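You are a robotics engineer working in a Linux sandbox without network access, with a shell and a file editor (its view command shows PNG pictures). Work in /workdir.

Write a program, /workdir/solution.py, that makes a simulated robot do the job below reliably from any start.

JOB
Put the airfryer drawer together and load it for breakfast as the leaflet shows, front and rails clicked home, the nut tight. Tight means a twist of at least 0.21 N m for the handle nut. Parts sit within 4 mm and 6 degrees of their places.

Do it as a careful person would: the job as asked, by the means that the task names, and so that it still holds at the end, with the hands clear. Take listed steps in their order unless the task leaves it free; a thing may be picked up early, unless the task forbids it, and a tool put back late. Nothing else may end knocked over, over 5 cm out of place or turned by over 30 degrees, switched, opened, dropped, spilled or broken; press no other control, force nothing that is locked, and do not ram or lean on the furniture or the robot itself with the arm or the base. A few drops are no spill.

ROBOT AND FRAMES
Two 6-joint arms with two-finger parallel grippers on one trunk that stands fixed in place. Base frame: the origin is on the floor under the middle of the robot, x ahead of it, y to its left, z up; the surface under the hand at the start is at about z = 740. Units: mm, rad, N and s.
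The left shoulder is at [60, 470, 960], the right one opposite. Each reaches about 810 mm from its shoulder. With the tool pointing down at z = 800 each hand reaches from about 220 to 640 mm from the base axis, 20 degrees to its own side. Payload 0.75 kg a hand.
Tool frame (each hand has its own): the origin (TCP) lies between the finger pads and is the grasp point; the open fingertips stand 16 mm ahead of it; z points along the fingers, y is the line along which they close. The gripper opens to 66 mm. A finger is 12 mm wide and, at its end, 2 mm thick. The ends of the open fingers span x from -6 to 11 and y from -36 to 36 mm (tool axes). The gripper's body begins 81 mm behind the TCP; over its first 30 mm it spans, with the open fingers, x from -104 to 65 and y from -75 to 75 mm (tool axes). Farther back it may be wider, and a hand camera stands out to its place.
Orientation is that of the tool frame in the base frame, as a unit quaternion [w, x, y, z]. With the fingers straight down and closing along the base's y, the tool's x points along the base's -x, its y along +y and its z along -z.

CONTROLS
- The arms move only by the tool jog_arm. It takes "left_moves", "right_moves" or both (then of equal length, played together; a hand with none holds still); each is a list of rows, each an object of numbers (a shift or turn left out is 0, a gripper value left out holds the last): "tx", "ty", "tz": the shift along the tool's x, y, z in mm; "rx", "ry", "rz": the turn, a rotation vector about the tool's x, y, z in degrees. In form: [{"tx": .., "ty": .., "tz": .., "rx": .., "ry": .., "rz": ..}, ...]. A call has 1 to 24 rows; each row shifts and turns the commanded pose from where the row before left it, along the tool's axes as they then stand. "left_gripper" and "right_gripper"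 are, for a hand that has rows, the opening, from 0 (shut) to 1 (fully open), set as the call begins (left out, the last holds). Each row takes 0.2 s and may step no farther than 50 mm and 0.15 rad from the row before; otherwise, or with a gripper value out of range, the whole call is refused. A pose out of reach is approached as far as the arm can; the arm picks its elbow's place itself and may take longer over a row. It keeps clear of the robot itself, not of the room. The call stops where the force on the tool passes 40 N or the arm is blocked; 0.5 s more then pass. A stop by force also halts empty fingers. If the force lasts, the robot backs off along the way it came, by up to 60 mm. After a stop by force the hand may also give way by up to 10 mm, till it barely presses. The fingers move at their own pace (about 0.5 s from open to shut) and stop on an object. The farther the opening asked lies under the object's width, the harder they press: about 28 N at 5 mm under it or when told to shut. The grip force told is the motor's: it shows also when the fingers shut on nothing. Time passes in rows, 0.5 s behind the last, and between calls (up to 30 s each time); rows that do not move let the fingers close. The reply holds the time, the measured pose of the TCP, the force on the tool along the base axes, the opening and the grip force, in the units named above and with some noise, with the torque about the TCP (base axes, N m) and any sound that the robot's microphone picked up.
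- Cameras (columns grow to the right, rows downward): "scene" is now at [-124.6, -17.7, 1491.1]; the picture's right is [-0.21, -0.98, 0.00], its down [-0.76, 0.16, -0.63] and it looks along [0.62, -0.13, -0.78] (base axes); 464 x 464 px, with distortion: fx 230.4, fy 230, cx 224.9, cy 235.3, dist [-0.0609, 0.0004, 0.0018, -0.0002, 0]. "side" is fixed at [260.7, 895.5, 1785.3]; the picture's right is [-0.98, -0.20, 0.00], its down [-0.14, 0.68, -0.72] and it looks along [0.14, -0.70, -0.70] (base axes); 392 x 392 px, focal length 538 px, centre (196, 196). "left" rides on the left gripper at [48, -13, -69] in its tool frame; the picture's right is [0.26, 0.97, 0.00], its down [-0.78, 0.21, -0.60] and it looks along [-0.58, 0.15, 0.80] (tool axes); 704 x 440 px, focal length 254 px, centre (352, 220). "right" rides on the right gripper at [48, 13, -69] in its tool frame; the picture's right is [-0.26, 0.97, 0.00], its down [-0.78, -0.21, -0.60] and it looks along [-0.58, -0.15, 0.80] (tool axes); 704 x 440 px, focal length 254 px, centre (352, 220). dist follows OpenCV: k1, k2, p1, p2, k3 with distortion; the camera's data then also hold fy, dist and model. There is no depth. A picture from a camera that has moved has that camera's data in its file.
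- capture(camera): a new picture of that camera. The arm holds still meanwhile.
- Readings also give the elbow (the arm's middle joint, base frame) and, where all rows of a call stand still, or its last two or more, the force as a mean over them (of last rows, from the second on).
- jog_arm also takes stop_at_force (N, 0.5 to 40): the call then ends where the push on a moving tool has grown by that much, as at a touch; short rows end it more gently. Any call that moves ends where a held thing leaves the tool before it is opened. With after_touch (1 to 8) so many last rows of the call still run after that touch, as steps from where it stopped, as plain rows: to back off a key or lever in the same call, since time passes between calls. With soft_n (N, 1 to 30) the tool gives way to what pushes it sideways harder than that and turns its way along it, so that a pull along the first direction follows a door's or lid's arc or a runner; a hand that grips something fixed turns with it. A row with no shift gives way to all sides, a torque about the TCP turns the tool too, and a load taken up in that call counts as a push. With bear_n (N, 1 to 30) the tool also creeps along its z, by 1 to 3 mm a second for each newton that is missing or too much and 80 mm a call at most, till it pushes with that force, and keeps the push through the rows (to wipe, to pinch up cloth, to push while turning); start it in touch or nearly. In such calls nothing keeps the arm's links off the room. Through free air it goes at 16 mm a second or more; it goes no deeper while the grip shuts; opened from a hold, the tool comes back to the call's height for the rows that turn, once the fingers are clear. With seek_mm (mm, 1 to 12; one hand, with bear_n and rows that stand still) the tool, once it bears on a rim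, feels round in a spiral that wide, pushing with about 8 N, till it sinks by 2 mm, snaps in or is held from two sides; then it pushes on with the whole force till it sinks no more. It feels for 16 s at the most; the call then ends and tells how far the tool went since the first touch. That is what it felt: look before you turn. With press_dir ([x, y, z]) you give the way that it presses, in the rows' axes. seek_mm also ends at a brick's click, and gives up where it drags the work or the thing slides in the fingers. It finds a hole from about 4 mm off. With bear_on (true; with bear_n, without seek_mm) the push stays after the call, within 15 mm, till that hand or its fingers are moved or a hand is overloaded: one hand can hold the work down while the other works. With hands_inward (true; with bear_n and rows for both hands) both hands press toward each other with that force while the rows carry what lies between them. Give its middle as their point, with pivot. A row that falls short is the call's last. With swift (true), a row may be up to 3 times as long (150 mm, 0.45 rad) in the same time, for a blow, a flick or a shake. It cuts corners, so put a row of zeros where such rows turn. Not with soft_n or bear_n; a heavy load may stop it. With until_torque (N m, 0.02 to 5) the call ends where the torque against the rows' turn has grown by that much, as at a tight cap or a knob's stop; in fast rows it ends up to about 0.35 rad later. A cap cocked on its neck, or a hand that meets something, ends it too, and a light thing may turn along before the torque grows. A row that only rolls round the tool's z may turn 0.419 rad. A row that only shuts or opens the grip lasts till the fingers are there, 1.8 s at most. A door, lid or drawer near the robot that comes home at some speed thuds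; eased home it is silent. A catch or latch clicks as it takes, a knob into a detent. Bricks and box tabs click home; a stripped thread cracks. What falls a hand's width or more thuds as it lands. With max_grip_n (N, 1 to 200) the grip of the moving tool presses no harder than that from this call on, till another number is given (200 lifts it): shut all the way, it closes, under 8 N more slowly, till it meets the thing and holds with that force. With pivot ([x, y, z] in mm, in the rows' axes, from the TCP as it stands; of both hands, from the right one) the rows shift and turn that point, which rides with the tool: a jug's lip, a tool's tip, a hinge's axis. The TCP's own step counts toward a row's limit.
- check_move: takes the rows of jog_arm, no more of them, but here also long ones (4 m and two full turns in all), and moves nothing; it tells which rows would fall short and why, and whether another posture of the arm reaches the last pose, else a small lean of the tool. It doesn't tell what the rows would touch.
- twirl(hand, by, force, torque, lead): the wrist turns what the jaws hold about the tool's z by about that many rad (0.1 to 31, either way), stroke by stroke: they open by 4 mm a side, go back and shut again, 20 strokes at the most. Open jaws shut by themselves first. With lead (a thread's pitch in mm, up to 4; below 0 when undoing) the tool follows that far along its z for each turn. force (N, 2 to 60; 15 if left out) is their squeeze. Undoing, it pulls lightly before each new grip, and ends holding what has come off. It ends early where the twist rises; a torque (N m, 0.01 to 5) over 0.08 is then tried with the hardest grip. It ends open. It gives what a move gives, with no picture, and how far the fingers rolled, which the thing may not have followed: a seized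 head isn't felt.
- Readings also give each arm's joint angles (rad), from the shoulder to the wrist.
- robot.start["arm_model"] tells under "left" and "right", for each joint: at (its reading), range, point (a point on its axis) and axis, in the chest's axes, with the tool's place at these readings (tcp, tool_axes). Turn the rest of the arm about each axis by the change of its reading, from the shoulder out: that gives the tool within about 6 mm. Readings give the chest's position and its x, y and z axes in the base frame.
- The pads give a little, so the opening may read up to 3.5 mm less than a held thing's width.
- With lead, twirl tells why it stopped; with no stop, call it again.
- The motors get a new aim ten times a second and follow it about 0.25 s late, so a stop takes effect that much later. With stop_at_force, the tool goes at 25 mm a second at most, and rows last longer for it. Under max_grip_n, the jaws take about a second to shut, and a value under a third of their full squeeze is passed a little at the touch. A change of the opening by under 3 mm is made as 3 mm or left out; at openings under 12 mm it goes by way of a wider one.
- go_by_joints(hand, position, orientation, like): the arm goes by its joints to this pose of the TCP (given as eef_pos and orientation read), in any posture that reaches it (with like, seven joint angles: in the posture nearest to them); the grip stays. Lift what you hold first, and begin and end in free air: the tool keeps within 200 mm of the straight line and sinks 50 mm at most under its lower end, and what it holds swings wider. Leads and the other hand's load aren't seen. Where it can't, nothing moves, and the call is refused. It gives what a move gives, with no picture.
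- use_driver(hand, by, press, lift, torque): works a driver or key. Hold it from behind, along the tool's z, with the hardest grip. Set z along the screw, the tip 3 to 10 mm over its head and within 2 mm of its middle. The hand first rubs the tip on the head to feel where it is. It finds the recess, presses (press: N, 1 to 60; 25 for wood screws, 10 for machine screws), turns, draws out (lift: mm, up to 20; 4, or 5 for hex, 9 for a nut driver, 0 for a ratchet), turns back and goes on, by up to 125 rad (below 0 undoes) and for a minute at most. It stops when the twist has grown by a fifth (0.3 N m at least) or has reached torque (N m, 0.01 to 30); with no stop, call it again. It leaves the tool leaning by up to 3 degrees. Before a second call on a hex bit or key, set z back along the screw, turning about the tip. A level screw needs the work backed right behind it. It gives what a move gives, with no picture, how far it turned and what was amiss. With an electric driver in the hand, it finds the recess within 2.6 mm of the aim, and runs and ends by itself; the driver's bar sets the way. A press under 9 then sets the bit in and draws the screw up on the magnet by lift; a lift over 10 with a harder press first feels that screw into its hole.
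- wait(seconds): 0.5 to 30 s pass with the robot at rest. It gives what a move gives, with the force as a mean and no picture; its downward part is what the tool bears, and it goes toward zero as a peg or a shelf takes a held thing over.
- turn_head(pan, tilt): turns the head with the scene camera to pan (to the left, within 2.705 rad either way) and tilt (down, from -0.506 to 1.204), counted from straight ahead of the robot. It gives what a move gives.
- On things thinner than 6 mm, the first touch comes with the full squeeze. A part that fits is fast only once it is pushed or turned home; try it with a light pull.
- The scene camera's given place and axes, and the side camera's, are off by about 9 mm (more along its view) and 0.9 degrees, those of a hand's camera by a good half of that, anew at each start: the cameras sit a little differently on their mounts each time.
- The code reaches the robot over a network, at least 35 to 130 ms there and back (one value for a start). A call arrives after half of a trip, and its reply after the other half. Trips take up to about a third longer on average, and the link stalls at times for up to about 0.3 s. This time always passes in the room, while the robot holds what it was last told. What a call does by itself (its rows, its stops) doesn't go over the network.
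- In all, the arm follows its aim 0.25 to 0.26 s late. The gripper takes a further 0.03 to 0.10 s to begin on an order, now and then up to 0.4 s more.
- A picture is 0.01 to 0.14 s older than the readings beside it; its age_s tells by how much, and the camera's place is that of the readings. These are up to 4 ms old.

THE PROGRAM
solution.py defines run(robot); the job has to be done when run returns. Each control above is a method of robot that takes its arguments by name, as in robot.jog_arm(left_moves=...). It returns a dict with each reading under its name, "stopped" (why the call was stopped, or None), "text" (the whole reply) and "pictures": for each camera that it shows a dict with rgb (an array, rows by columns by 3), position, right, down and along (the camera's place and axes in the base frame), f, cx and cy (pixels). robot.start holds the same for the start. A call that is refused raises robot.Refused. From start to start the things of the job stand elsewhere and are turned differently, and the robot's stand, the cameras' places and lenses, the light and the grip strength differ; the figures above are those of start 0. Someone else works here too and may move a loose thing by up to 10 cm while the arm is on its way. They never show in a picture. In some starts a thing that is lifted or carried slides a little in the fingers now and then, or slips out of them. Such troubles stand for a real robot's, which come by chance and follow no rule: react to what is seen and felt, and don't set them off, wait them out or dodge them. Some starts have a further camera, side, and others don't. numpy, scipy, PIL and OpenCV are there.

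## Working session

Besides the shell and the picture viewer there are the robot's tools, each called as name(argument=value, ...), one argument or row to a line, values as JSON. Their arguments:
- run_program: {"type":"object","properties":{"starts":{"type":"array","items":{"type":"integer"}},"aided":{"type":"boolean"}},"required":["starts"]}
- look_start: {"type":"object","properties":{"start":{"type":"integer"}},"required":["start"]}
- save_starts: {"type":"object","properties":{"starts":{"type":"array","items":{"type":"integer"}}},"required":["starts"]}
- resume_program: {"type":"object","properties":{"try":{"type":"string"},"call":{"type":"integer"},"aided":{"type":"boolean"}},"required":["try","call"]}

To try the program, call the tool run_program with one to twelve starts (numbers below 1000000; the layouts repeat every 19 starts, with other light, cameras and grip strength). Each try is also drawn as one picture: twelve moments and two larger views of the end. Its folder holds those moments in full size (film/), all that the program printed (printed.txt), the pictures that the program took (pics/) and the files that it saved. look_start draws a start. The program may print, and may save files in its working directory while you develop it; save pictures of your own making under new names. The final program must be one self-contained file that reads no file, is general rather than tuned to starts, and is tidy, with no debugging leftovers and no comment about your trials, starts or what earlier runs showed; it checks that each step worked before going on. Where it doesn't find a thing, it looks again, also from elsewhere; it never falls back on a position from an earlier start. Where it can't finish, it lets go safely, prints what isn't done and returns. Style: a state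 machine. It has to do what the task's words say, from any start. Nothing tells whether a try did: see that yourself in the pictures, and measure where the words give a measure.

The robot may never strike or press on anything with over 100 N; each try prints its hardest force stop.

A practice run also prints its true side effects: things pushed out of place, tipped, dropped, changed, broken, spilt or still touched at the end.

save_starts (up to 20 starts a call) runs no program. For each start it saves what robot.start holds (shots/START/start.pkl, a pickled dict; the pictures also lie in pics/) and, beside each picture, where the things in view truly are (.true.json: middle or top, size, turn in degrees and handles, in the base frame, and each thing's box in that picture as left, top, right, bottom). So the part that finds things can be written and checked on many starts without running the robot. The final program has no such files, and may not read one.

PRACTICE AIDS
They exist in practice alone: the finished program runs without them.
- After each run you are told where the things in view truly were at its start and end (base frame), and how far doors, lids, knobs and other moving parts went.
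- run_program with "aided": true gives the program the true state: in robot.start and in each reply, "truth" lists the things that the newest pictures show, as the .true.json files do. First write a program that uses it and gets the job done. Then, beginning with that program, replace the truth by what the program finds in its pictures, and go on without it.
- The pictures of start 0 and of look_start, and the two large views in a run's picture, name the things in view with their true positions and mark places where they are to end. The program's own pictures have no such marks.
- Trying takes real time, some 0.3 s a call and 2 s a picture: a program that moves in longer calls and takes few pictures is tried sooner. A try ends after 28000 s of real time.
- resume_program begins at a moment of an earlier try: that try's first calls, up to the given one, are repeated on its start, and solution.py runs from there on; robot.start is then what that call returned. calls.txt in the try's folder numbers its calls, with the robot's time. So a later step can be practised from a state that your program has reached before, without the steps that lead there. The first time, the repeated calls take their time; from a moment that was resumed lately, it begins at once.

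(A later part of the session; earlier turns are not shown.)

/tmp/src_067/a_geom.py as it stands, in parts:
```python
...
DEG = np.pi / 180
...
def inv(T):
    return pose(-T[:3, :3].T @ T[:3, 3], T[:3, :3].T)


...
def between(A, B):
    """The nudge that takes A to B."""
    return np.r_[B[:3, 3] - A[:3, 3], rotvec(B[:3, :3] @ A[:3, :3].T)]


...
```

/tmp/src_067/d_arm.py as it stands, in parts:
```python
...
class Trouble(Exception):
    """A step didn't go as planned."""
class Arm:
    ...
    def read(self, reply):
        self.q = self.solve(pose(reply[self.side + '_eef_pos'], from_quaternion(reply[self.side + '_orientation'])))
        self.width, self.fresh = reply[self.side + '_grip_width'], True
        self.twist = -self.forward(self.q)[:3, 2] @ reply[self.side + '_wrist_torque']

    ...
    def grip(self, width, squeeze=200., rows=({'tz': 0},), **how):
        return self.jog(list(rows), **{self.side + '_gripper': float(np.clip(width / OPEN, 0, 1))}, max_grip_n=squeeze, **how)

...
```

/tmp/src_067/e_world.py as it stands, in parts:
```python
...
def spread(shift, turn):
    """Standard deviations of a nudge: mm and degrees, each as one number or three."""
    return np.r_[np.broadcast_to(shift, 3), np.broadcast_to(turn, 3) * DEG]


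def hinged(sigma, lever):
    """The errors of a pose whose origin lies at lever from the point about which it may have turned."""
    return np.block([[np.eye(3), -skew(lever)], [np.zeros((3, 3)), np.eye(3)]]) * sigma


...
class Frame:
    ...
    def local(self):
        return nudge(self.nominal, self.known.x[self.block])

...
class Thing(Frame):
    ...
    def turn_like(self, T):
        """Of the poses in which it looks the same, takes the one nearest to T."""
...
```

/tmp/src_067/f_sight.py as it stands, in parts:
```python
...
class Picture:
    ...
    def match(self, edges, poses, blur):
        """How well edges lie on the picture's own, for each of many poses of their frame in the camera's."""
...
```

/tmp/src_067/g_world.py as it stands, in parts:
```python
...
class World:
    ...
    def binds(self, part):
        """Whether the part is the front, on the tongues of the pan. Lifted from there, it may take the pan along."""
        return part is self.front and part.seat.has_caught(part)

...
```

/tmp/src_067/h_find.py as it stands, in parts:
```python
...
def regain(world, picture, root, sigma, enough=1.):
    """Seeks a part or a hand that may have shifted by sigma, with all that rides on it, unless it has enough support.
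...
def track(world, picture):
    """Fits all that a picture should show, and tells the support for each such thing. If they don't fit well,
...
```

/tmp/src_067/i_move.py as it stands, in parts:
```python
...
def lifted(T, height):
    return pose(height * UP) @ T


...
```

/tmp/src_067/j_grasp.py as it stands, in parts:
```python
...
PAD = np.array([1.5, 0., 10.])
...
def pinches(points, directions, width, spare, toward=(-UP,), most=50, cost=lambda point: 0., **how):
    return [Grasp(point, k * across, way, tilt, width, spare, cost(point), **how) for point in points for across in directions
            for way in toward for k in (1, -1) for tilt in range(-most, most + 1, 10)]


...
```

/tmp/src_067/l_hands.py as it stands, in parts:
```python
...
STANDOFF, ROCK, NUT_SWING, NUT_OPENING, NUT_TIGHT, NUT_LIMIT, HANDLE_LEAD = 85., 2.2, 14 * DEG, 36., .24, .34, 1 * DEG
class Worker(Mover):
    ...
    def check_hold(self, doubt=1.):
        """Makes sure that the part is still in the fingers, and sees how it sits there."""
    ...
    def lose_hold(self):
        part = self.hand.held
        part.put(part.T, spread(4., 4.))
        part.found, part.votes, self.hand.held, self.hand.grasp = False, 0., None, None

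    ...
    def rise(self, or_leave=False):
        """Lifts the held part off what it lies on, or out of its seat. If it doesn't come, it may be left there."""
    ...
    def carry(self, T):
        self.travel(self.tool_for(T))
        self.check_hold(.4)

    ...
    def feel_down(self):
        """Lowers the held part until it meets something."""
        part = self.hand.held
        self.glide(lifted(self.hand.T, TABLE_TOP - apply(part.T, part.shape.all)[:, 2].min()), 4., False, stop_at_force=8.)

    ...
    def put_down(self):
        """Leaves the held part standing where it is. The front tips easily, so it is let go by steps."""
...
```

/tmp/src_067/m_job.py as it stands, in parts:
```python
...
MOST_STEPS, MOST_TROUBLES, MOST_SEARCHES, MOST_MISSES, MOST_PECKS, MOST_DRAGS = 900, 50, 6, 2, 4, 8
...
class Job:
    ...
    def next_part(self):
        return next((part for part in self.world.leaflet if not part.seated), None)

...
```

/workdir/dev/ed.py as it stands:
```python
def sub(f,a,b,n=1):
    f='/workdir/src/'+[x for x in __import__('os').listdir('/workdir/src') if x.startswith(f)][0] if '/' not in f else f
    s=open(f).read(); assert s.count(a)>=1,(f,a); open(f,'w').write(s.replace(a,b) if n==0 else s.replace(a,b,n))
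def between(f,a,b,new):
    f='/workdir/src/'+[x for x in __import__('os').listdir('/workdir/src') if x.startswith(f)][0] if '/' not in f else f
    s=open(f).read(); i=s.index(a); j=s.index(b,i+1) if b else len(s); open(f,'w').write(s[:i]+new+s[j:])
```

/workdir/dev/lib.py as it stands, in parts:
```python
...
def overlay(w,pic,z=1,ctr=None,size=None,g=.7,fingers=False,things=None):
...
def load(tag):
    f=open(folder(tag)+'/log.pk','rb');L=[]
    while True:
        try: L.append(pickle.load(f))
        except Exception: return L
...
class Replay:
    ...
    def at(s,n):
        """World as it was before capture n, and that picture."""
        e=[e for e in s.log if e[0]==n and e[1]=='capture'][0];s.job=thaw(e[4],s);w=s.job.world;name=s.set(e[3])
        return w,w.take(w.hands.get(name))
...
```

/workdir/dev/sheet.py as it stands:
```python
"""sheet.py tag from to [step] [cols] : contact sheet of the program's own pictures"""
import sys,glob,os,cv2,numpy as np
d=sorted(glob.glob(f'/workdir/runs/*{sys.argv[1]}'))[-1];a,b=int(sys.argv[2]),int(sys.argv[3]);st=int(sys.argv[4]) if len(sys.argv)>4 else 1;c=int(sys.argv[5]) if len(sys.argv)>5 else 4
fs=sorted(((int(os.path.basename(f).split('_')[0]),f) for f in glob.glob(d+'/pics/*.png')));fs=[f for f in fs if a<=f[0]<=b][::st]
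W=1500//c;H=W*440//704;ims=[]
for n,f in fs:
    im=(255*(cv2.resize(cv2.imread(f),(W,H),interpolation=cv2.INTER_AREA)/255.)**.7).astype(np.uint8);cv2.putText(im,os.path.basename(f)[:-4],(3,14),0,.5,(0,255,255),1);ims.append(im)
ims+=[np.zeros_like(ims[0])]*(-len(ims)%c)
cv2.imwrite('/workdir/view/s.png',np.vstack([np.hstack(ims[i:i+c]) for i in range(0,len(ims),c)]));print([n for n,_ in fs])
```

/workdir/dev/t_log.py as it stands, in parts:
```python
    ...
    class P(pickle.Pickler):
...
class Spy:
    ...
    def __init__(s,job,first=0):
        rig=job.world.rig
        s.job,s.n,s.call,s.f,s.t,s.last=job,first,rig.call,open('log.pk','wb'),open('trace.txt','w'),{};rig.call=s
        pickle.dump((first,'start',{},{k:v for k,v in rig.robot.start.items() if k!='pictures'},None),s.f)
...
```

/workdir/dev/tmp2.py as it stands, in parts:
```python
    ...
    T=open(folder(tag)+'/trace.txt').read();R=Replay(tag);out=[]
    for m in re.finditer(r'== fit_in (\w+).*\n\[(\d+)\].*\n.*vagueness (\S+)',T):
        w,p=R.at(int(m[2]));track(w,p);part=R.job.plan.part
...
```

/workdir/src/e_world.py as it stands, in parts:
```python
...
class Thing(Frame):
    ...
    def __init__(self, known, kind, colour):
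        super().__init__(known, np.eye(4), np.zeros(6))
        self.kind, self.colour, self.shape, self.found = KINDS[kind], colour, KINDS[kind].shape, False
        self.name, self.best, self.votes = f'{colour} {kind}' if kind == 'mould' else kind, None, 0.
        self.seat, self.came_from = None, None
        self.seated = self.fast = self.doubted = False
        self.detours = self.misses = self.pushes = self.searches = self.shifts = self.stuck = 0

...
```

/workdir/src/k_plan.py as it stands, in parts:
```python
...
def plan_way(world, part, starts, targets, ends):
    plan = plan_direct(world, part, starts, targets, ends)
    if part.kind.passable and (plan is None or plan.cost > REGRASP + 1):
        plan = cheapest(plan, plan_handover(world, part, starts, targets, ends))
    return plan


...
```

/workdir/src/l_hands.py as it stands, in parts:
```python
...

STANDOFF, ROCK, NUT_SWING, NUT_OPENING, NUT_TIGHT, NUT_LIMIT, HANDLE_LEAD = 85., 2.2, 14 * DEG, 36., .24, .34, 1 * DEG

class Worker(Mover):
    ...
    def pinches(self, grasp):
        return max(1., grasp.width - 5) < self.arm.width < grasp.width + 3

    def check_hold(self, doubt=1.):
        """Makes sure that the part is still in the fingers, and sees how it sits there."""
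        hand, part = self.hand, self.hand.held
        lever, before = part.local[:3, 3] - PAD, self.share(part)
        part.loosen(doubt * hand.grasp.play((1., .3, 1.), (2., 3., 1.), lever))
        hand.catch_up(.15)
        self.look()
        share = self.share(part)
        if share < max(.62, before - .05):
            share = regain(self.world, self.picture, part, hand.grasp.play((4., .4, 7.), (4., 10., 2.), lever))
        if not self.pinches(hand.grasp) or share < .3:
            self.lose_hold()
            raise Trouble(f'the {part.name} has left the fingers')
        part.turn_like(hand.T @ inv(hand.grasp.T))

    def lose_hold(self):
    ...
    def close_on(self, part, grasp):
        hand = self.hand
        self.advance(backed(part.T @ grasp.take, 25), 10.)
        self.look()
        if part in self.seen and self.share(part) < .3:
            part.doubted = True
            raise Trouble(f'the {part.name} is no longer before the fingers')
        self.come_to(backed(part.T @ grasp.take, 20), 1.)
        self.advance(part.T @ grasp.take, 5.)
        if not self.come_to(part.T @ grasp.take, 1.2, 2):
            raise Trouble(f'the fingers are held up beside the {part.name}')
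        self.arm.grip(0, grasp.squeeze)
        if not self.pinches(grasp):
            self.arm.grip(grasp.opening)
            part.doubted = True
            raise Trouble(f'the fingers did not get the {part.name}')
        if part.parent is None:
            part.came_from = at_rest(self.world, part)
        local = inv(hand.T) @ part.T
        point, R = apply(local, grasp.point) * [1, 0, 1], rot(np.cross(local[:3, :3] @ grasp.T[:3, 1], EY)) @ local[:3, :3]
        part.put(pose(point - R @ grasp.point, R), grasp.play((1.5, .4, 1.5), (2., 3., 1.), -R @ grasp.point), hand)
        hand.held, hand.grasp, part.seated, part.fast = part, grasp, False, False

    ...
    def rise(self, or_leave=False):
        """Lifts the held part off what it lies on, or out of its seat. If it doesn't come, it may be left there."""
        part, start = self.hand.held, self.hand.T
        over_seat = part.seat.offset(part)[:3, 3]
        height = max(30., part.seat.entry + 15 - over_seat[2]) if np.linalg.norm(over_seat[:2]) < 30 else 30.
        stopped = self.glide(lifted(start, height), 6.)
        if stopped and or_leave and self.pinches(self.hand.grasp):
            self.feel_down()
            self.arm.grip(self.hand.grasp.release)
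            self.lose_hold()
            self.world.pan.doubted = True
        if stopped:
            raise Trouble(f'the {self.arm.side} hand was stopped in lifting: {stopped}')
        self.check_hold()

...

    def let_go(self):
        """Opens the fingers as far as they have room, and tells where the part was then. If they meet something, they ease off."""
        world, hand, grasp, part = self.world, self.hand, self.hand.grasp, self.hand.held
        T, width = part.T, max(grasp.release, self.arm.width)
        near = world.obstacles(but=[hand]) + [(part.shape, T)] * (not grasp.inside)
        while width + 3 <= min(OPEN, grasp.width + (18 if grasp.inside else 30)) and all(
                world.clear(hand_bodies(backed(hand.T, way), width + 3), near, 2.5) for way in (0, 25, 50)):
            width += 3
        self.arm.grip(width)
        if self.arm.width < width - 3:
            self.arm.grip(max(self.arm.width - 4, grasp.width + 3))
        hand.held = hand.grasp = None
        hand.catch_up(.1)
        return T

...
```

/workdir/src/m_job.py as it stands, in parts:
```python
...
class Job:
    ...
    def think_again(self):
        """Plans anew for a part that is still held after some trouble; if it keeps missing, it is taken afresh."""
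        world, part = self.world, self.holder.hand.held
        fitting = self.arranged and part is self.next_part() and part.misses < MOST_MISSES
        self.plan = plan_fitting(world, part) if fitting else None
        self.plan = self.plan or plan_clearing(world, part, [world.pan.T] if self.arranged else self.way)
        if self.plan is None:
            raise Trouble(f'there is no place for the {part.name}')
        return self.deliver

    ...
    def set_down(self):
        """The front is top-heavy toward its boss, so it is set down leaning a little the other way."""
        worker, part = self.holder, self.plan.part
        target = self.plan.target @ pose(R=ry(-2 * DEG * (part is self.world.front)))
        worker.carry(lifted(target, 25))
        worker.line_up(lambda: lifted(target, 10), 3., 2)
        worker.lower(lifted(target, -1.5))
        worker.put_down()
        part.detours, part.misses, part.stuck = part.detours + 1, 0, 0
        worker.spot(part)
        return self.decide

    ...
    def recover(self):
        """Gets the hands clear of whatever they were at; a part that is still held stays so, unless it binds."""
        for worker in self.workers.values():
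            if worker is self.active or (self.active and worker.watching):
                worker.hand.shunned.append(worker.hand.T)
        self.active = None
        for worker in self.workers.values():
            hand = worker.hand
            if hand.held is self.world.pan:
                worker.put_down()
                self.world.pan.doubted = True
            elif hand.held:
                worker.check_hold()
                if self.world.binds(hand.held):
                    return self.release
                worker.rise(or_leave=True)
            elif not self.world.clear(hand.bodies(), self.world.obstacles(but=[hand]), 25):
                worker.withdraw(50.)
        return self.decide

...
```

View /workdir/view/s.png

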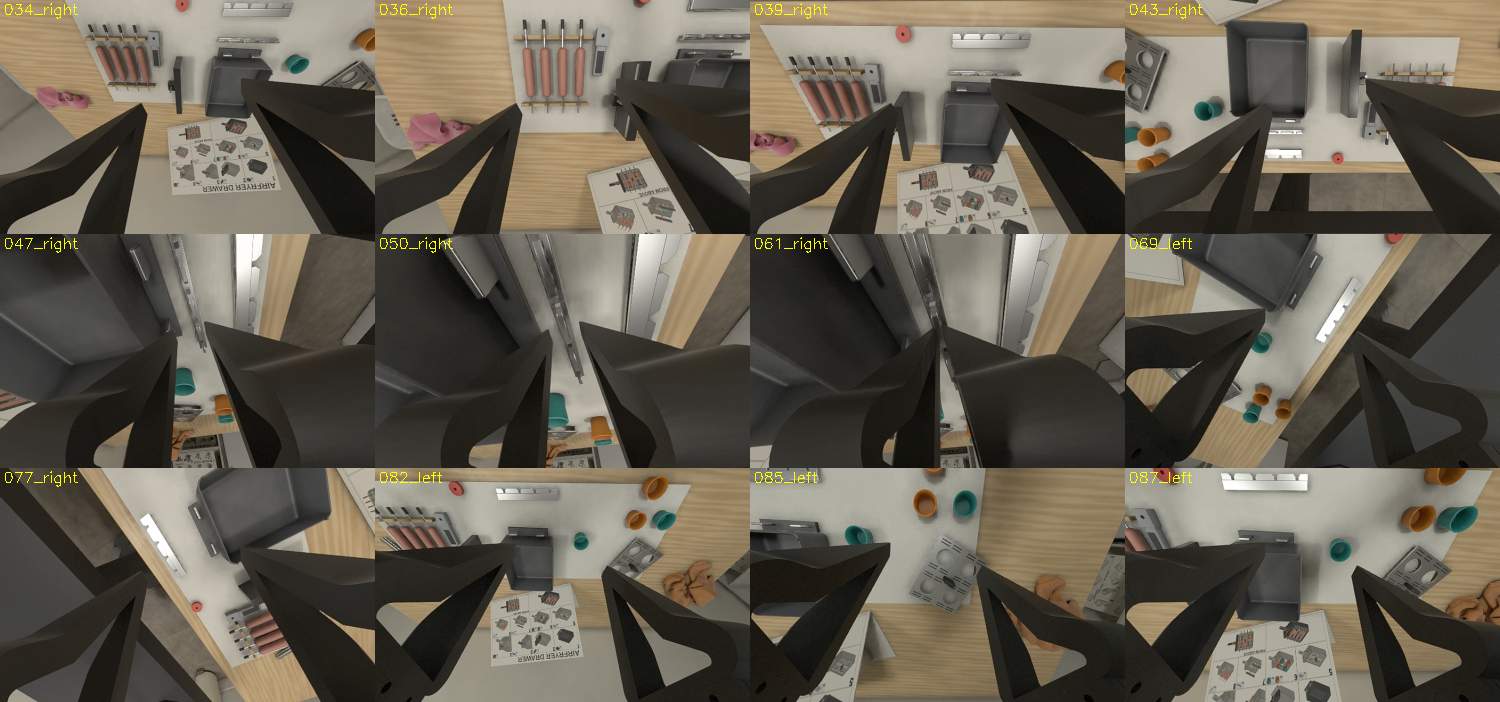

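```bash
cd /workdir/dev; export OMP_NUM_THREADS=1 OPENBLAS_NUM_THREADS=1 PYTHONPATH=.:$PYTHONPATH; cat > /tmp/b.py <<'EOF'
from lib import *
import re
for f in sorted(glob.glob('/workdir/runs/0[456]*/trace.txt')):
    L=open(f).read().split('\n'); tag=f.split('/')[-2]
    hits=[i for i,l in enumerate(L) if 'has left the fingers' in l]
    if not hits or not os.path.exists(f.replace('trace.txt','log.pk')): continue
    log=load(tag)
    for i in hits:
        n=int(re.match(r'\[(\d+)\]',L[i]).group(1))
        ws=[(round(e[3]['left_grip_width'],1),round(e[3]['right_grip_width'],1)) for e in log if n-2<=e[0]<=n and 'left_grip_width' in e[3]][-1:]
        prev=[l for l in L[max(0,i-4):i] if 'look' in l][-1:]
        print(tag,L[i][:60],ws,(prev[0][-45:] if prev else ''))
EOF
python3 /tmp/b.py 2>&1 | cut -c1-190 | tail -50; python3 - <<'EOF'
import cv2,numpy as np
a=[cv2.imread(f'/workdir/runs/067_start1012/pics/{n}_right.png') for n in ('050','061')]
cv2.imwrite('/workdir/view/s.png',(255*(np.hstack(a)/255.)**.7).astype(np.uint8))
EOF
```

```text
Traceback (most recent call last):
  File "/tmp/b.py", line 1, in <module>
    from lib import *
  File "/workdir/dev/lib.py", line 4, in <module>
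    from sheet import sheet,gam
  File "/workdir/dev/sheet.py", line 3, in <module>
    d=sorted(glob.glob(f'/workdir/runs/*{sys.argv[1]}'))[-1];a,b=int(sys.argv[2]),int(sys.argv[3]);st=int(sys.argv[4]) if len(sys.argv)>4 else 1;c=int(sys.argv[5]) if len(sys.argv)>5 else 4
                                         ~~~~~~~~^^^
IndexError: list index out of range
```

View /workdir/view/s.png

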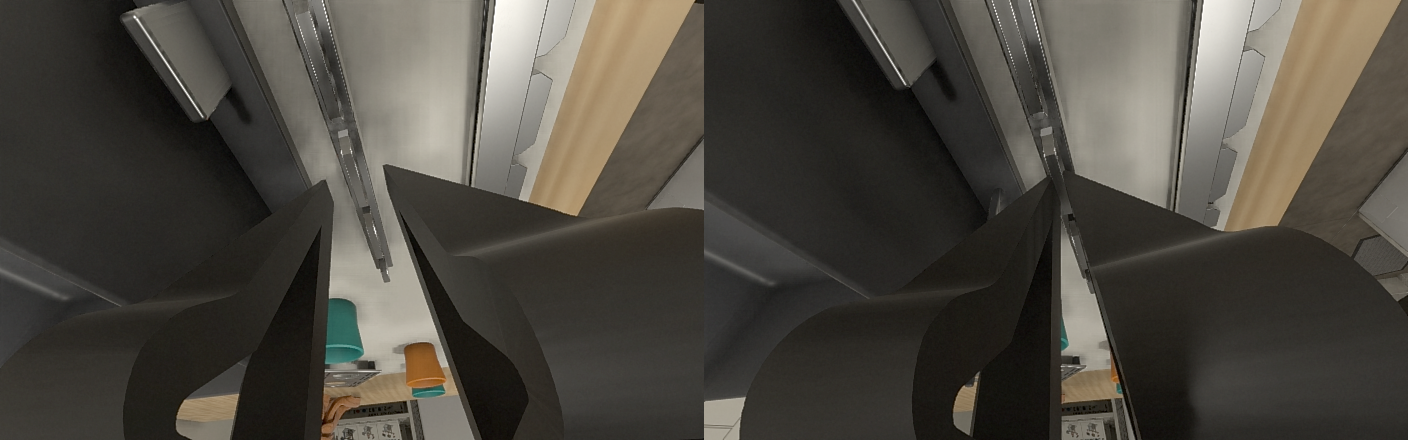

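```bash
cd /workdir/dev; export OMP_NUM_THREADS=1 OPENBLAS_NUM_THREADS=1 PYTHONPATH=.:$PYTHONPATH; mv sheet.py pics.py; sed -i 's/sheet.py tag/pics.py tag/' pics.py; grep -n "gam(" lib.py; cat > sheet.py <<'EOF'
import cv2,numpy as np
def gam(im,g=.7): return (255*(np.asarray(im)/255.)**g).astype(np.uint8)
def sheet(ims,cols,path,labels=None):
    H,W=max(i.shape[0] for i in ims),max(i.shape[1] for i in ims);out=[]
    for k,im in enumerate(ims):
        c=np.zeros((H,W,3),np.uint8);c[:im.shape[0],:im.shape[1]]=im
        if labels is not None: cv2.putText(c,str(labels[k]),(3,14),0,.5,(255,255,0),1)
        out.append(c)
    out+=[np.zeros_like(out[0])]*(-len(out)%cols)
    cv2.imwrite(path,np.vstack([np.hstack(out[i:i+cols]) for i in range(0,len(out),cols)])[...,::-1])
EOF
python3 /tmp/b.py 2>&1 | cut -c1-190 | tail -60
```

```text
7:    im=gam(pic.rgb,g);size=size or tuple(int(v*z) for v in pic.size);ctr=pic.size/2-.5 if ctr is None else ctr;o=np.array(size)/2-.5-z*np.array(ctr)
040_start206 [991] !! push_home: the rail has left the fingers [(21.9, 4.2)] ] grip [-5.4 -0.1 -2.7] rot[0.6 0.2 0.5] w4.2
040_start207 [1030] !! push_home: the rail has left the fingers [(41.0, 3.7)] rip [-4.8  0.9  2.9] rot[-1.9  7.4 -0.1] w3.7
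040_start212 [965] !! recover: the spit has left the fingers [(40.8, 11.6)] ip [ 2.9 -0.8  4. ] rot[-2.6 -7.1 -1.7] w11.6
041_start206 [201] !! recover: the rail has left the fingers [(66.0, 0.0)] rip [ 0.6 -1.  -3.3] rot[ 1.2 -1.4 -1.4] w0.0
041_start207 [1016] !! recover: the rail has left the fingers [(41.4, 0.0)] rip [ 0.4 -1.5 -1.5] rot[-3.1  6.7 -1.2] w0.0
041_start214 [941] !! fetch: the rail has left the fingers [(2.7, 41.0)] rip [-0.6  2.1 -3.1] rot[ 6.2 -0.2 -1.6] w2.7
041_start214 [1050] !! recover: the spit has left the fingers [(40.8, 0.0)] rip [ 1.6 -1.2 -0.6] rot[-1.  -0.4  0.1] w0.0
045_start206 [92] !! recover: the rail has left the fingers [(49.4, 0.0)]   grip [-0.5  0.  -0.7] rot[0.1 0.2 0.1] w0.0
047_start310 [1117] !! recover: the spit has left the fingers [(41.0, 0.0)]   grip [-1.5  0.3 -0.6] rot[0.  2.2 0.5] w0.0
048_start330 [912] !! recover: the spit has left the fingers [(40.9, 0.0)]   grip [0.3 0.8 1.3] rot[-0.3 -1.3  0.2] w0.0
049_start313 [67] !! fetch: the rail has left the fingers [(22.4, 3.0)] rip [ 1.2 -1.8 -3.6] rot[-4.6  3.1 -0.4] w3.0
049_start314 [1064] !! recover: the spit has left the fingers [(40.8, 0.0)]   grip [-2.3  0.6 -1.3] rot[0.2 1.6 0.5] w0.0
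050_start403 [1034] !! recover: the spit has left the fingers [(40.9, 0.0)] /30  grip [0.7 1.4 0.3] rot[0.  0.8 0.2] w0.0
050_start405 [1112] !! recover: the spit has left the fingers [(40.6, 0.0)]   grip [-0.6  0.2 -0.4] rot[0.  1.4 0.2] w0.0
050_start407 [274] !! recover: the handle has left the fingers [(65.8, 0.0)] rip [-2.8 -1.  -3.1] rot[-6.6 12.6 -1. ] w0.0
052_start413 [1225] !! recover: the spit has left the fingers [(40.9, 0.0)]   grip [-1.1  0.3  0.3] rot[0.1 1.4 0.5] w0.0
052_start414 [1111] !! recover: the spit has left the fingers [(41.0, 0.0)]   grip [-0.5  0.2 -0.6] rot[0.  0.8 0.2] w0.0
053_start427 [227] !! recover: the front has left the fingers [(40.8, 0.0)] rip [ 0.9 -0.7 -1.3] rot[-1.8  4.1 -0.1] w0.0
053_start427 [1172] !! recover: the spit has left the fingers [(41.0, 0.0)] rip [ 1.1  0.3 -1.5] rot[-0.   1.2  0.2] w0.0
053_start430 [74] !! fetch: the rail has left the fingers [(2.7, 40.7)] rip [-0.9  1.1  0. ] rot[ 4.5  1.6 -0.4] w2.7
053_start432 [142] !! recover: the front has left the fingers [(19.8, 0.0)] rip [ 0.1 -0.1  0. ] rot[-0.8 -0.3 -0. ] w0.0
053_start434 [48] !! recover: the front has left the fingers [(66.0, 0.0)]   grip [1.1 0.3 0. ] rot[ 0.2  0.1 -0.1] w0.0
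053_start434 [1125] !! recover: the spit has left the fingers [(40.8, 0.5)] rip [ 0.   0.  -0.3] rot[ 0.   0.1 -0. ] w0.5
054_start426 [164] !! recover: the front has left the fingers [(33.0, 0.0)] rip [-1.7 -0.3  1.6] rot[-0.7  0.8 -0.2] w0.0
054_start441 [140] !! recover: the front has left the fingers [(40.9, 0.0)] rip [-0.5 -0.  -0.3] rot[-0.  -0.2  0. ] w0.0
056_start426 [183] !! recover: the front has left the fingers [(65.8, 0.0)] rip [-0.7 -0.3  1.4] rot[-1.1 -0.1 -0.3] w0.0
065_start403 [47] !! recover: the rail has left the fingers [(66.1, 0.0)] /71  grip [0.5 0.  0. ] rot[1.1 1.1 0.3] w0.0
065_start403 [102] !! fetch: the rail has left the fingers [(40.9, 2.8)] rip [ 1.2 -0.7 -1.2] rot[-3.3  9.9 -0.9] w2.8
065_start427 [96] !! recover: the rail has left the fingers [(22.1, 0.0)] rip [ 1.8 -0.4 -0.3] rot[-2.3  0.9 -0.6] w0.0
066_start463 [1209] !! recover: the spit has left the fingers [(40.8, 0.0)]   grip [ 0.8  0.3 -1.1] rot[0.1 1.1 0.4] w0.0
```

```bash
cd /workdir/dev; sh tr.sh 049_start313 50 76 200; echo; sh tr.sh 053_start430 58 80 200; echo; sh tr.sh 065_start403 84 110 200; echo; sh tr.sh 041_start214 925 945 200; grep -n "'rail'" -B1 -A8 ../src/c_parts.py | head -60
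```

```text
[50] look l plate:0.81/32 mould:0.77/66 grip [0.5 -0.3 -0.1] rot[-0.6 -0.5 -0.1] w3.2
[54] look l pan:0.80/38 plate:0.83/72 mould:0.71/60 
[54] == arrange (134 s
[54] == fetch rail cost 2.3 right tilt 0 at [0. 0. 11.] to [629.6 -473.4] (134 s
[59] look r pan:0.85/27 mould:0.82/28 rail:0.84/107 rail:0.78/62 
[61] look r mould:0.82/29 rail:0.83/141 rail:0.80/63 
[65] closed 10.0 [0.8 0. -0.7] rot[0. -0.1 -0. ]
[67] look r rail:0.63/78 rail:0.81/73 grip [1.2 -1.8 -3.6] rot[-4.6 3.1 -0.4] w3.0
[67] !! fetch: the rail has left the fingers
[67] == recover (165 s
[67] == search rail (165 s
[70] look r board:0.85/56 pan:0.80/50 plate:0.81/72 rail:0.85/66 
[70] == arrange (172 s
[70] == fetch rail cost 2.6 right tilt 10 at [0. 0. 11.] to [353.4 -475.4] (172 s
[74] look r handle:0.83/41 rail:0.81/127 rail:0.78/73 
[76] look r rail:0.81/172 rail:0.82/80 

[63] look l pan:0.72/53 handle:0.74/39 rail:0.73/120 
[65] look l pan:0.69/44 handle:0.77/36 rail:0.70/157 
[72] closed 9.9 [-2.2 -0. -1.6] rot[-0. -0.6 -0. ]
[74] look l pan:0.68/52 rail:0.61/82 grip [-0.9 1.1 0. ] rot[4.5 1.6 -0.4] w2.7
[74] !! fetch: the rail has left the fingers
[74] == recover (185 s
[74] == search rail (185 s
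[77] look l board:0.85/42 pan:0.70/43 handle:0.71/34 
[77] == arrange (192 s
[77] == fetch rail cost 0.4 left lean 10 at [0. 0. 11.] to [391.9 386. ] (192 s

[86] look l mould:0.75/29 rail:0.70/137 grip [-1.1 -0.2 1. ] rot[-0.6 -0.1 0.1] w9.8
[90] look l plate:0.73/41 mould:0.68/59 rail:0.71/127 
[90] == arrange (193 s
[90] == fetch rail cost 0.3 right lean 0 at [0. 0. 11.] to [605.9 -443.5] (193 s
[95] look r pan:0.77/27 mould:0.74/26 rail:0.71/100 
[97] look r rail:0.72/135 
[100] closed 9.8 [0.2 -0. 0.2] rot[-0. -0.3 -0. ]
[102] look r rail:0.58/72 seat [-4. -105.3 -40.1] rot[3.5 9.6 -0.6] grip [1.2 -0.7 -1.2] rot[-3.3 9.9 -0.9] w2.8
[102] !! fetch: the rail has left the fingers
[102] == recover (219 s
[102] == search rail (219 s
[105] look r board:0.83/54 pan:0.78/58 mould:0.77/26 
[105] == arrange (223 s
[105] == fetch rail cost 0.7 right lean 10 at [0. 0. 11.] to [603.7 -491.2] (223 s
[109] look r board:0.82/35 rail:0.75/117 

[925] look r board:0.86/42 plate:0.84/71 mould:0.70/29 mould:0.70/26 rail:0.79/135 
[925] sits rail [0.1 0. 0.6] rot[-0. 0. -0.3]
[925] == fetch rail cost 0.1 left tilt -10 at [0. 0. 11.] final (1619 s
[930] look l board:0.85/26 rail:0.81/118 
[932] look l rail:0.72/157 
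[939] closed 9.7 [-0. 0. -0.5] rot[0. 0.2 0. ]
[941] look l rail:0.66/70 grip [-0.6 2.1 -3.1] rot[6.2 -0.2 -1.6] w2.7
[941] !! fetch: the rail has left the fingers
[941] == recover (1650 s
[941] == search rail (1650 s
[944] look l board:0.86/49 
[944] == fetch rail cost 0.6 left tilt 0 at [0. 0. 11.] final (1655 s
121-        self.twins = [pose(R=rz(a)) for a in np.arange(0, 6.28, self.period or np.pi / 12)]
122:        self.passable = name in ('front', 'handle', 'rail', 'spit')
123-
124-    def alike(self, A, B, within=3.):
125-        """Whether two poses put the part in about the same place."""
126-        ends = self.shape.centre + np.eye(3) * self.shape.radius / 3
127-        return min(np.linalg.norm(apply(A @ twin, ends) - apply(B, ends), axis=1).max() for twin in self.twins) < within
128-
129-
130-UPRIGHT = np.eye(3)
--
141-         [(UPRIGHT, 0)], axis=UP),
142:    Kind('rail', rail_shape(), [(x, 0, 9) for x in (-70, -35, 0, 35, 70)], [(UPRIGHT, 180), (rx(90 * DEG), 360)]),
143-    Kind('spit', spit_shape(), [(0, y, 0) for y in (-44, -22, 0, 22, 44)], [(UPRIGHT, 360)], (0, 0, 0),
144-         np.mgrid[0:1, -105:-94:2, 0:1].reshape(3, -1).T, EY))}
```

```bash
cd /workdir/dev; export OMP_NUM_THREADS=1 OPENBLAS_NUM_THREADS=1 PYTHONPATH=.:$PYTHONPATH; sed -n 34,60p lib.py; cat > /tmp/b.py <<'EOF'
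from lib import *
np.set_printoptions(precision=1,suppress=True,linewidth=220)
ims=[]
for tag,n in (('049_start313',67),('053_start430',74),('065_start403',102),('041_start214',941)):
  try:
    R=Replay(tag); w,p=R.at(n)
    h=[h for h in w.hands.values() if h.held][0]; part=h.held; g=h.grasp
    if not hasattr(g,'leans'): g.leans=.3
    off=lambda: (between(inv(g.T),part.local)[:3],between(inv(g.T),part.local)[3:]/DEG)
    seen=track(w,p); print(tag,'track',seen[part].share,off(),part.middle)
    lever=part.local[:3,3]-PAD
    st=w.known.x.copy(),w.known.P.copy()
    for sg in ((4.,.4,7.),(6.,1.5,12.)):
        w.known.x,w.known.P=st[0].copy(),st[1].copy()
        s=regain(w,p,part,hinged(spread(sg,(3.,10.,2.)),lever)); print('   regain',round(s,2),off(),part.middle)
    print('   true',[(t['centre'],t['tilt']) for e in R.log if e[0]==n for t in e[3].get('truth',[]) if 'rail' in t['name']], 'width',h.arm.width)
    ims.append(overlay(w,p,1.,g=.6))
  except Exception as e: print(tag,repr(e))
sheet(ims,2,'/workdir/view/s.png')
EOF
python3 /tmp/b.py | sed 's/array//g'; grep -n "def rail_shape" -A12 ../src/c_parts.py
```

```text
    return list(out.values())
class Replay:
    Refused=ValueError
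    def __init__(s,tag): s.log=load(tag);s.start=s.log[0][3];s.k=0
    def set(s,r): s.r=dict(r,pictures={k:dict(v,rgb=cv2.imdecode(v['rgb'],1)) for k,v in r['pictures'].items()});return list(r['pictures'])[0]
    def until_capture(s,w):
        while True:
            s.k+=1
            if s.k>=len(s.log): return None
            n,c,a,r,S=s.log[s.k]
            if c=='capture': return s.set(r)
            for a in w.rig.arms.values(): a.read(r)
    def capture(s,camera): return s.r
    def captures(s): return [e[0] for e in s.log if e[1]=='capture']
    def at(s,n):
        """World as it was before capture n, and that picture."""
        e=[e for e in s.log if e[0]==n and e[1]=='capture'][0];s.job=thaw(e[4],s);w=s.job.world;name=s.set(e[3])
        return w,w.take(w.hands.get(name))
def state(tag,n):
    R=Replay(tag);return thaw(open(folder(tag)+f'/state_{n}.pk','rb').read(),R),R
def pp(T): return f'({T[0,3]:.0f},{T[1,3]:.0f},{yaw_of(T)/DEG:.0f})'
def true_at(R,n,name):
    return [(e[0],t['centre'],t['yaw'],t['tilt']) for e in R.log if e[0]==n for t in e[3].get('truth',[]) if t['name']==TN[name]]
049_start313 track 0.6262283351111021 (([-2.5, -0.2,  3.7]), ([ 4.6, -3.1,  0.4])) [414.7 -91.9 786.2]
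   regain 0.83 (([-2.9,  0.9, 13.1]), ([-1.1, -6.4, -0.9])) [415.  -92.3 776.8]
   regain 0.84 (([-2.5,  0.8, 14. ]), ([-1.2, -4.9, -0.6])) [415.2 -92.3 775.9]
   true [([413.0, -101.0, 774.0], 1), ([365.0, -82.0, 753.0], 90)] width 3.0
053_start430 track 0.6130951491915334 (([0.3, 0.6, 0.1]), ([-4.5, -1.6,  0.4])) [377.8   5.1 791.1]
   regain 0.67 (([0.3, 0.6, 0.1]), ([-4.5, -1.6,  0.4])) [377.8   5.1 791.1]
   regain 0.69 (([ 1.9,  1.9, 20.1]), ([-3.4,  1.3,  0.6])) [379.5   5.8 771.1]
   true [([372.0, 10.0, 776.0], 0), ([585.0, -321.0, 761.0], 0)] width 2.7
065_start403 track 0.5807488628204991 (([-5. , -0.6,  1. ]), ([ 3.3, -9.9,  0.9])) [ 328.7 -100.4  787.7]
   regain 0.73 (([-2.8, -0.7, 15. ]), ([ 2.9, -4.9, -0.9])) [ 328.9 -101.6  773.8]
   regain 0.73 (([-1.9, -1.3, 21.4]), ([ 1.9, -0.8, -0.9])) [ 329.6 -101.6  767.4]
   true [([526.0, 279.0, 761.0], 0), ([312.0, -102.0, 773.0], 1)] width 2.8
041_start214 track 0.6566135529824547 (([0.7, 0.6, 3.2]), ([-6.2,  0.2,  1.6])) [533.6 199.3 786.5]
   regain 0.74 (([-2.6,  1.2, 12.4]), ([ -3.2, -12.2,   2.4])) [535.9 198.5 777.7]
   regain 0.76 (([ 2. ,  2.6, 19.3]), ([-3.1,  0.1,  0.3])) [536.7 199.7 770.4]
   true [([530.0, 204.0, 774.0], 0), ([417.0, -75.0, 827.0], 0)] width 2.7
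52:def rail_shape():
53-    s = Shape(3.).solid(box(-80, 80, -5.3, 5.3, 0, 16))
54-    for a, b in zip((None, -60, -20, 20, 60), (-60, -20, 20, 60, None)):
55-        side = [(-80, 16), (-80, 26)] if a is None else [(a + 3, 16), (a + 3, 21), (a + 7, 26)]
56-        side += [(80, 16), (80, 26)] if b is None else [(b - 3, 16), (b - 3, 21), (b - 7, 26)]
57-        s.solid([(x, y, z) for x, z in side for y in (-1.9, 1.9)])
58-    return s.done()
59-
60-
61-def spit_shape():
62-    """Unlike the other parts, a spit has its origin in the middle of its sausage. Its axis is y."""
63-    def along_y(*steps, n):
64-        return lathe(*steps, n=n)[:, [0, 2, 1]]
```

View /workdir/view/s.png

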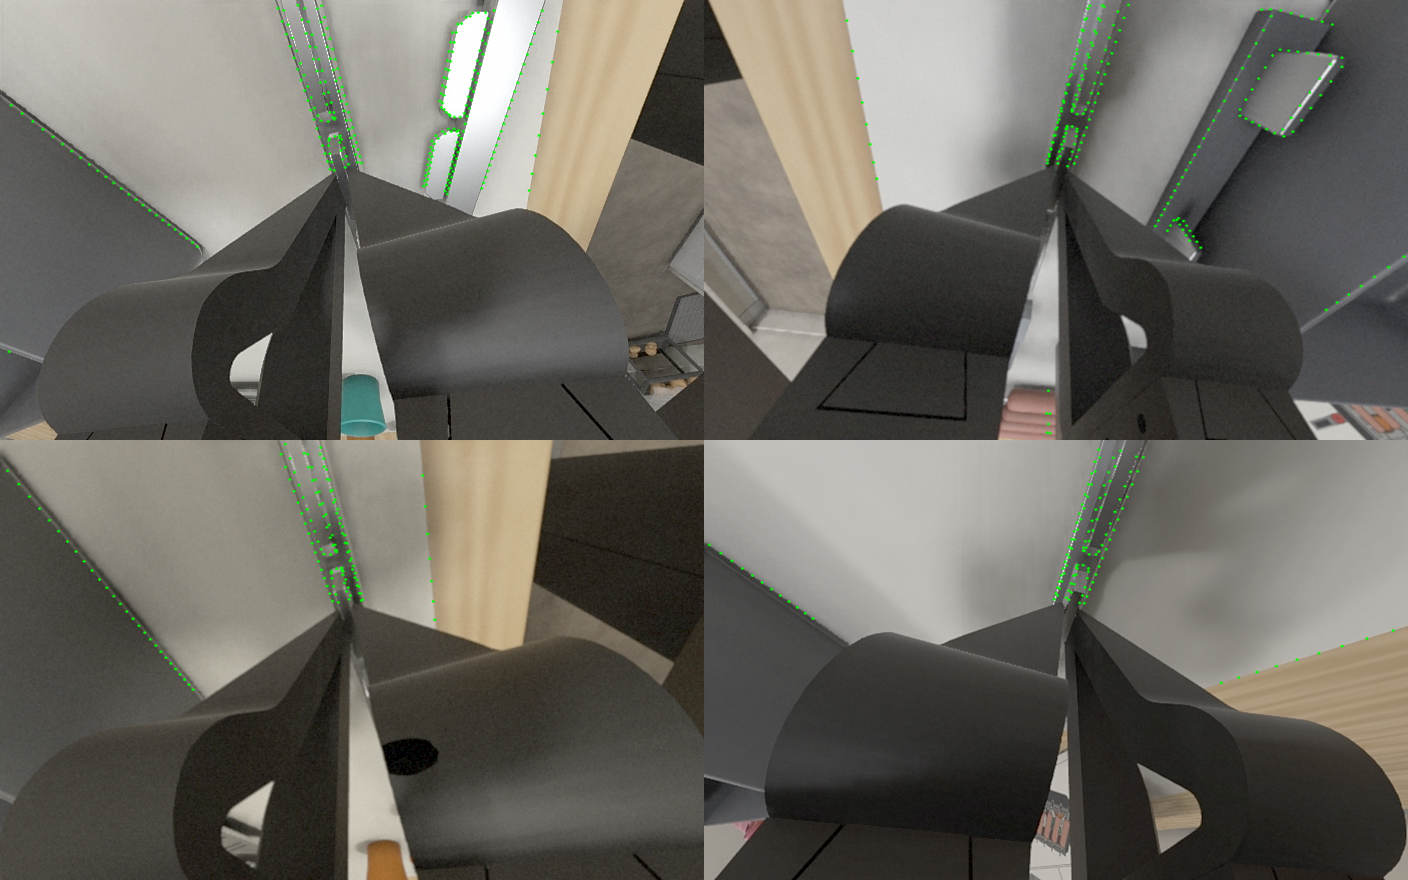

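```bash
cd /workdir/dev; export OMP_NUM_THREADS=1 OPENBLAS_NUM_THREADS=1 PYTHONPATH=.:$PYTHONPATH; cat > /tmp/e3.py <<'EOF'
from ed import *
sub('l_','''        if not self.pinches(hand.grasp) or share < .3:
            self.lose_hold()
            raise Trouble(f'the {part.name} has left the fingers')
        part.turn_like(hand.T @ inv(hand.grasp.T))
''','''        if self.arm.width < SHUT:
            self.lose_hold()
            raise Trouble(f'the {part.name} has left the fingers')
        part.turn_like(hand.T @ inv(hand.grasp.T))
        if not (part.slid or (self.pinches(hand.grasp) and share > .3)):
            part.slid = True
            raise Trouble(f'the {part.name} has slid in the fingers')
''')
sub('l_','max(1., grasp.width - 5)','max(SHUT, grasp.width - 5)')
sub('l_','STANDOFF, ROCK, NUT_SWING, NUT_OPENING, NUT_TIGHT, NUT_LIMIT, HANDLE_LEAD = 85., 2.2, 14 * DEG, 36., .24, .34, 1 * DEG',
 'STANDOFF, SHUT, ROCK = 85., 1., 2.2\nNUT_SWING, NUT_OPENING, NUT_TIGHT, NUT_LIMIT, HANDLE_LEAD = 14 * DEG, 36., .24, .34, 1 * DEG')
sub('l_','hand.held, hand.grasp, part.seated, part.fast = part, grasp, False, False','hand.held, hand.grasp = part, grasp\n        part.seated = part.fast = part.slid = False')
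sub('l_','''        if stopped and or_leave and self.pinches(self.hand.grasp):
            self.feel_down()
            self.arm.grip(self.hand.grasp.release)
            self.lose_hold()
            self.world.pan.doubted = True
''','''        if stopped and or_leave and self.arm.width > SHUT:
            self.leave()
            self.world.pan.doubted = True
''')
sub('l_','''    def let_go(self):''','''    def leave(self):
        """Lets go of a part that isn't well in hand, once it rests on something; it has to be looked for then."""
        self.feel_down()
        self.arm.grip(self.hand.grasp.release)
        self.lose_hold()

    def let_go(self):''')
sub('e_','self.seated = self.fast = self.doubted = False','self.seated = self.fast = self.doubted = self.slid = False')
sub('m_','''        """Plans anew for a part that is still held after some trouble; if it keeps missing, it is taken afresh."""''',
 '''        """Plans anew for a part that is still held after some trouble; if it keeps missing or has slid, it is taken afresh."""''')
sub('m_','part is self.next_part() and part.misses < MOST_MISSES\n','part is self.next_part() and part.misses < MOST_MISSES and not part.slid\n')
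sub('m_','''        worker.carry(lifted(target, 25))
''','''        worker.carry(lifted(target, 25))
        if part.slid:
            worker.leave()
            return self.recover
''')
sub('m_','''a part that is still held stays so, unless it binds."""''','''a part that is still held stays so, unless it binds
        or has slid right over where it lay."""''')
sub('m_','''            hand = worker.hand
            if hand.held is self.world.pan:
                worker.put_down()
                self.world.pan.doubted = True
            elif hand.held:
                worker.check_hold()
                if self.world.binds(hand.held):
                    return self.release
                worker.rise(or_leave=True)
''','''            hand, part = worker.hand, worker.hand.held
            if part is self.world.pan:
                worker.put_down()
                part.doubted = True
            elif part:
                worker.check_hold()
                if self.world.binds(part):
                    return self.release
                if part.slid and np.hypot(*(part.T - part.came_from)[:2, 3]) < 20:
                    worker.leave()
                    return self.recover
                worker.rise(or_leave=True)
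''')
sub('k_','if part.kind.passable and (plan','if part.kind.passable and not (part.slid and part.carried) and (plan')
EOF
python3 /tmp/e3.py; grep -n "came_from" ../src/*.py | cut -c1-170; grep -n -i "stop\|force" ../runs/067_start1018/calls.txt | head; ls ../runs/067_start1018/film; python3 - <<'EOF'
L=[l.split() for l in open('/workdir/runs/067_start1018/calls.txt')]
print([(l[0],l[1]) for l in L if l[3].startswith('go_by')])
EOF
```

```text
../src/e_world.py:166:        self.seat, self.came_from = None, None
../src/k_plan.py:168:    spots = [(part.came_from, 8.)] if part.carried and part.came_from is not None else []
../src/l_hands.py:138:            part.came_from = at_rest(self.world, part)
../src/m_job.py:476:                if part.slid and np.hypot(*(part.T - part.came_from)[:2, 3]) < 20:
00_0s.png
01_48s.png
02_128s.png
03_204s.png
04_315s.png
05_486s.png
06_750s.png
07_927s.png
08_1144s.png
09_1408s.png
10_1826s.png
11_2158s.png
[('2', '9.5'), ('4', '15.2'), ('217', '368.1'), ('922', '1609.2'), ('965', '1678.4'), ('1014', '1784.7'), ('1040', '1832.1')]
```

View /workdir/runs/067_start1018/film.png

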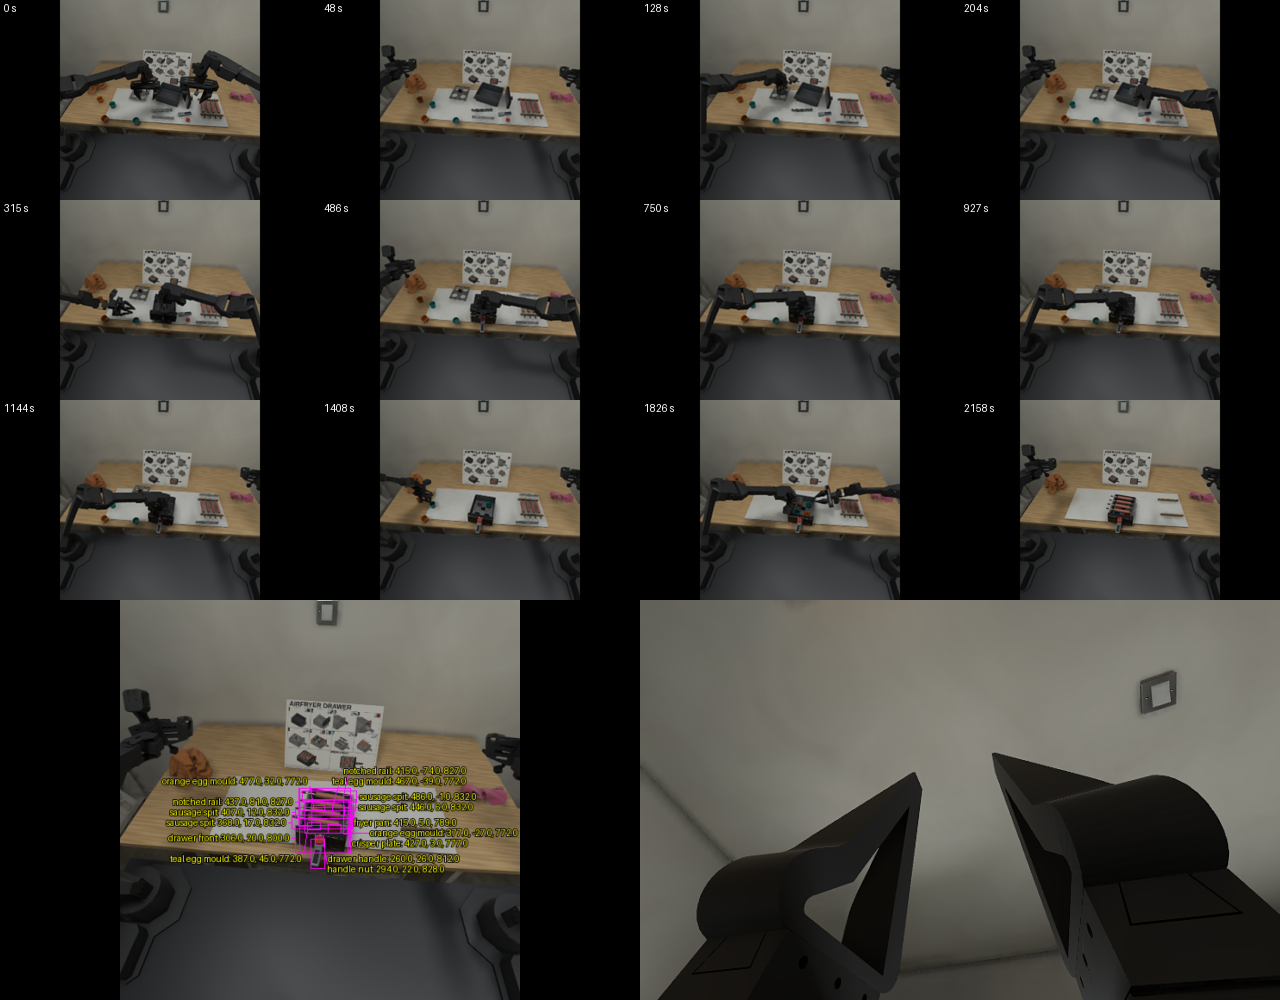

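```bash
cd /workdir/dev; ls ../runs/067_start1018/pics/*right.png | sed 's/.*\///;s/_.*//' | sort -n | tr '\n' ' ' | cut -c1-1500; python3 pics.py 067_start1018 985 1110 1 5
```

```text
000 013 015 031 034 036 040 045 047 055 058 060 065 090 092 101 104 107 111 116 119 129 131 133 135 137 139 142 144 146 148 150 152 154 157 159 161 167 170 172 177 182 184 195 198 202 207 212 216 222 229 234 238 249 253 259 264 267 277 281 285 289 293 297 312 317 323 325 331 334 338 341 344 350 355 784 789 792 795 807 810 989 991 1001 1004 1009 1013 1016 1026 1030 1035 1040 1045 1051 1053 1059 1063 1087 1091 1104 1108 1111 1117 1119 1125 1128 1132 1137 1141 1148 1153 1156 1161 1168 1170 1179 1182 1186 1191 1194 1201 1206 1211 1213 1220 1224 1228 1233 1238 1243 1251 1257 1261 1266 1271 1273 1281 1284 1288 1295 1298 
[989, 991, 1001, 1004, 1008, 1009, 1012, 1013, 1015, 1016, 1026, 1027, 1030, 1031, 1034, 1035, 1040, 1045, 1051, 1053, 1059, 1063, 1067, 1069, 1080, 1084, 1087, 1088, 1091, 1092, 1103, 1104, 1107, 1108]
```

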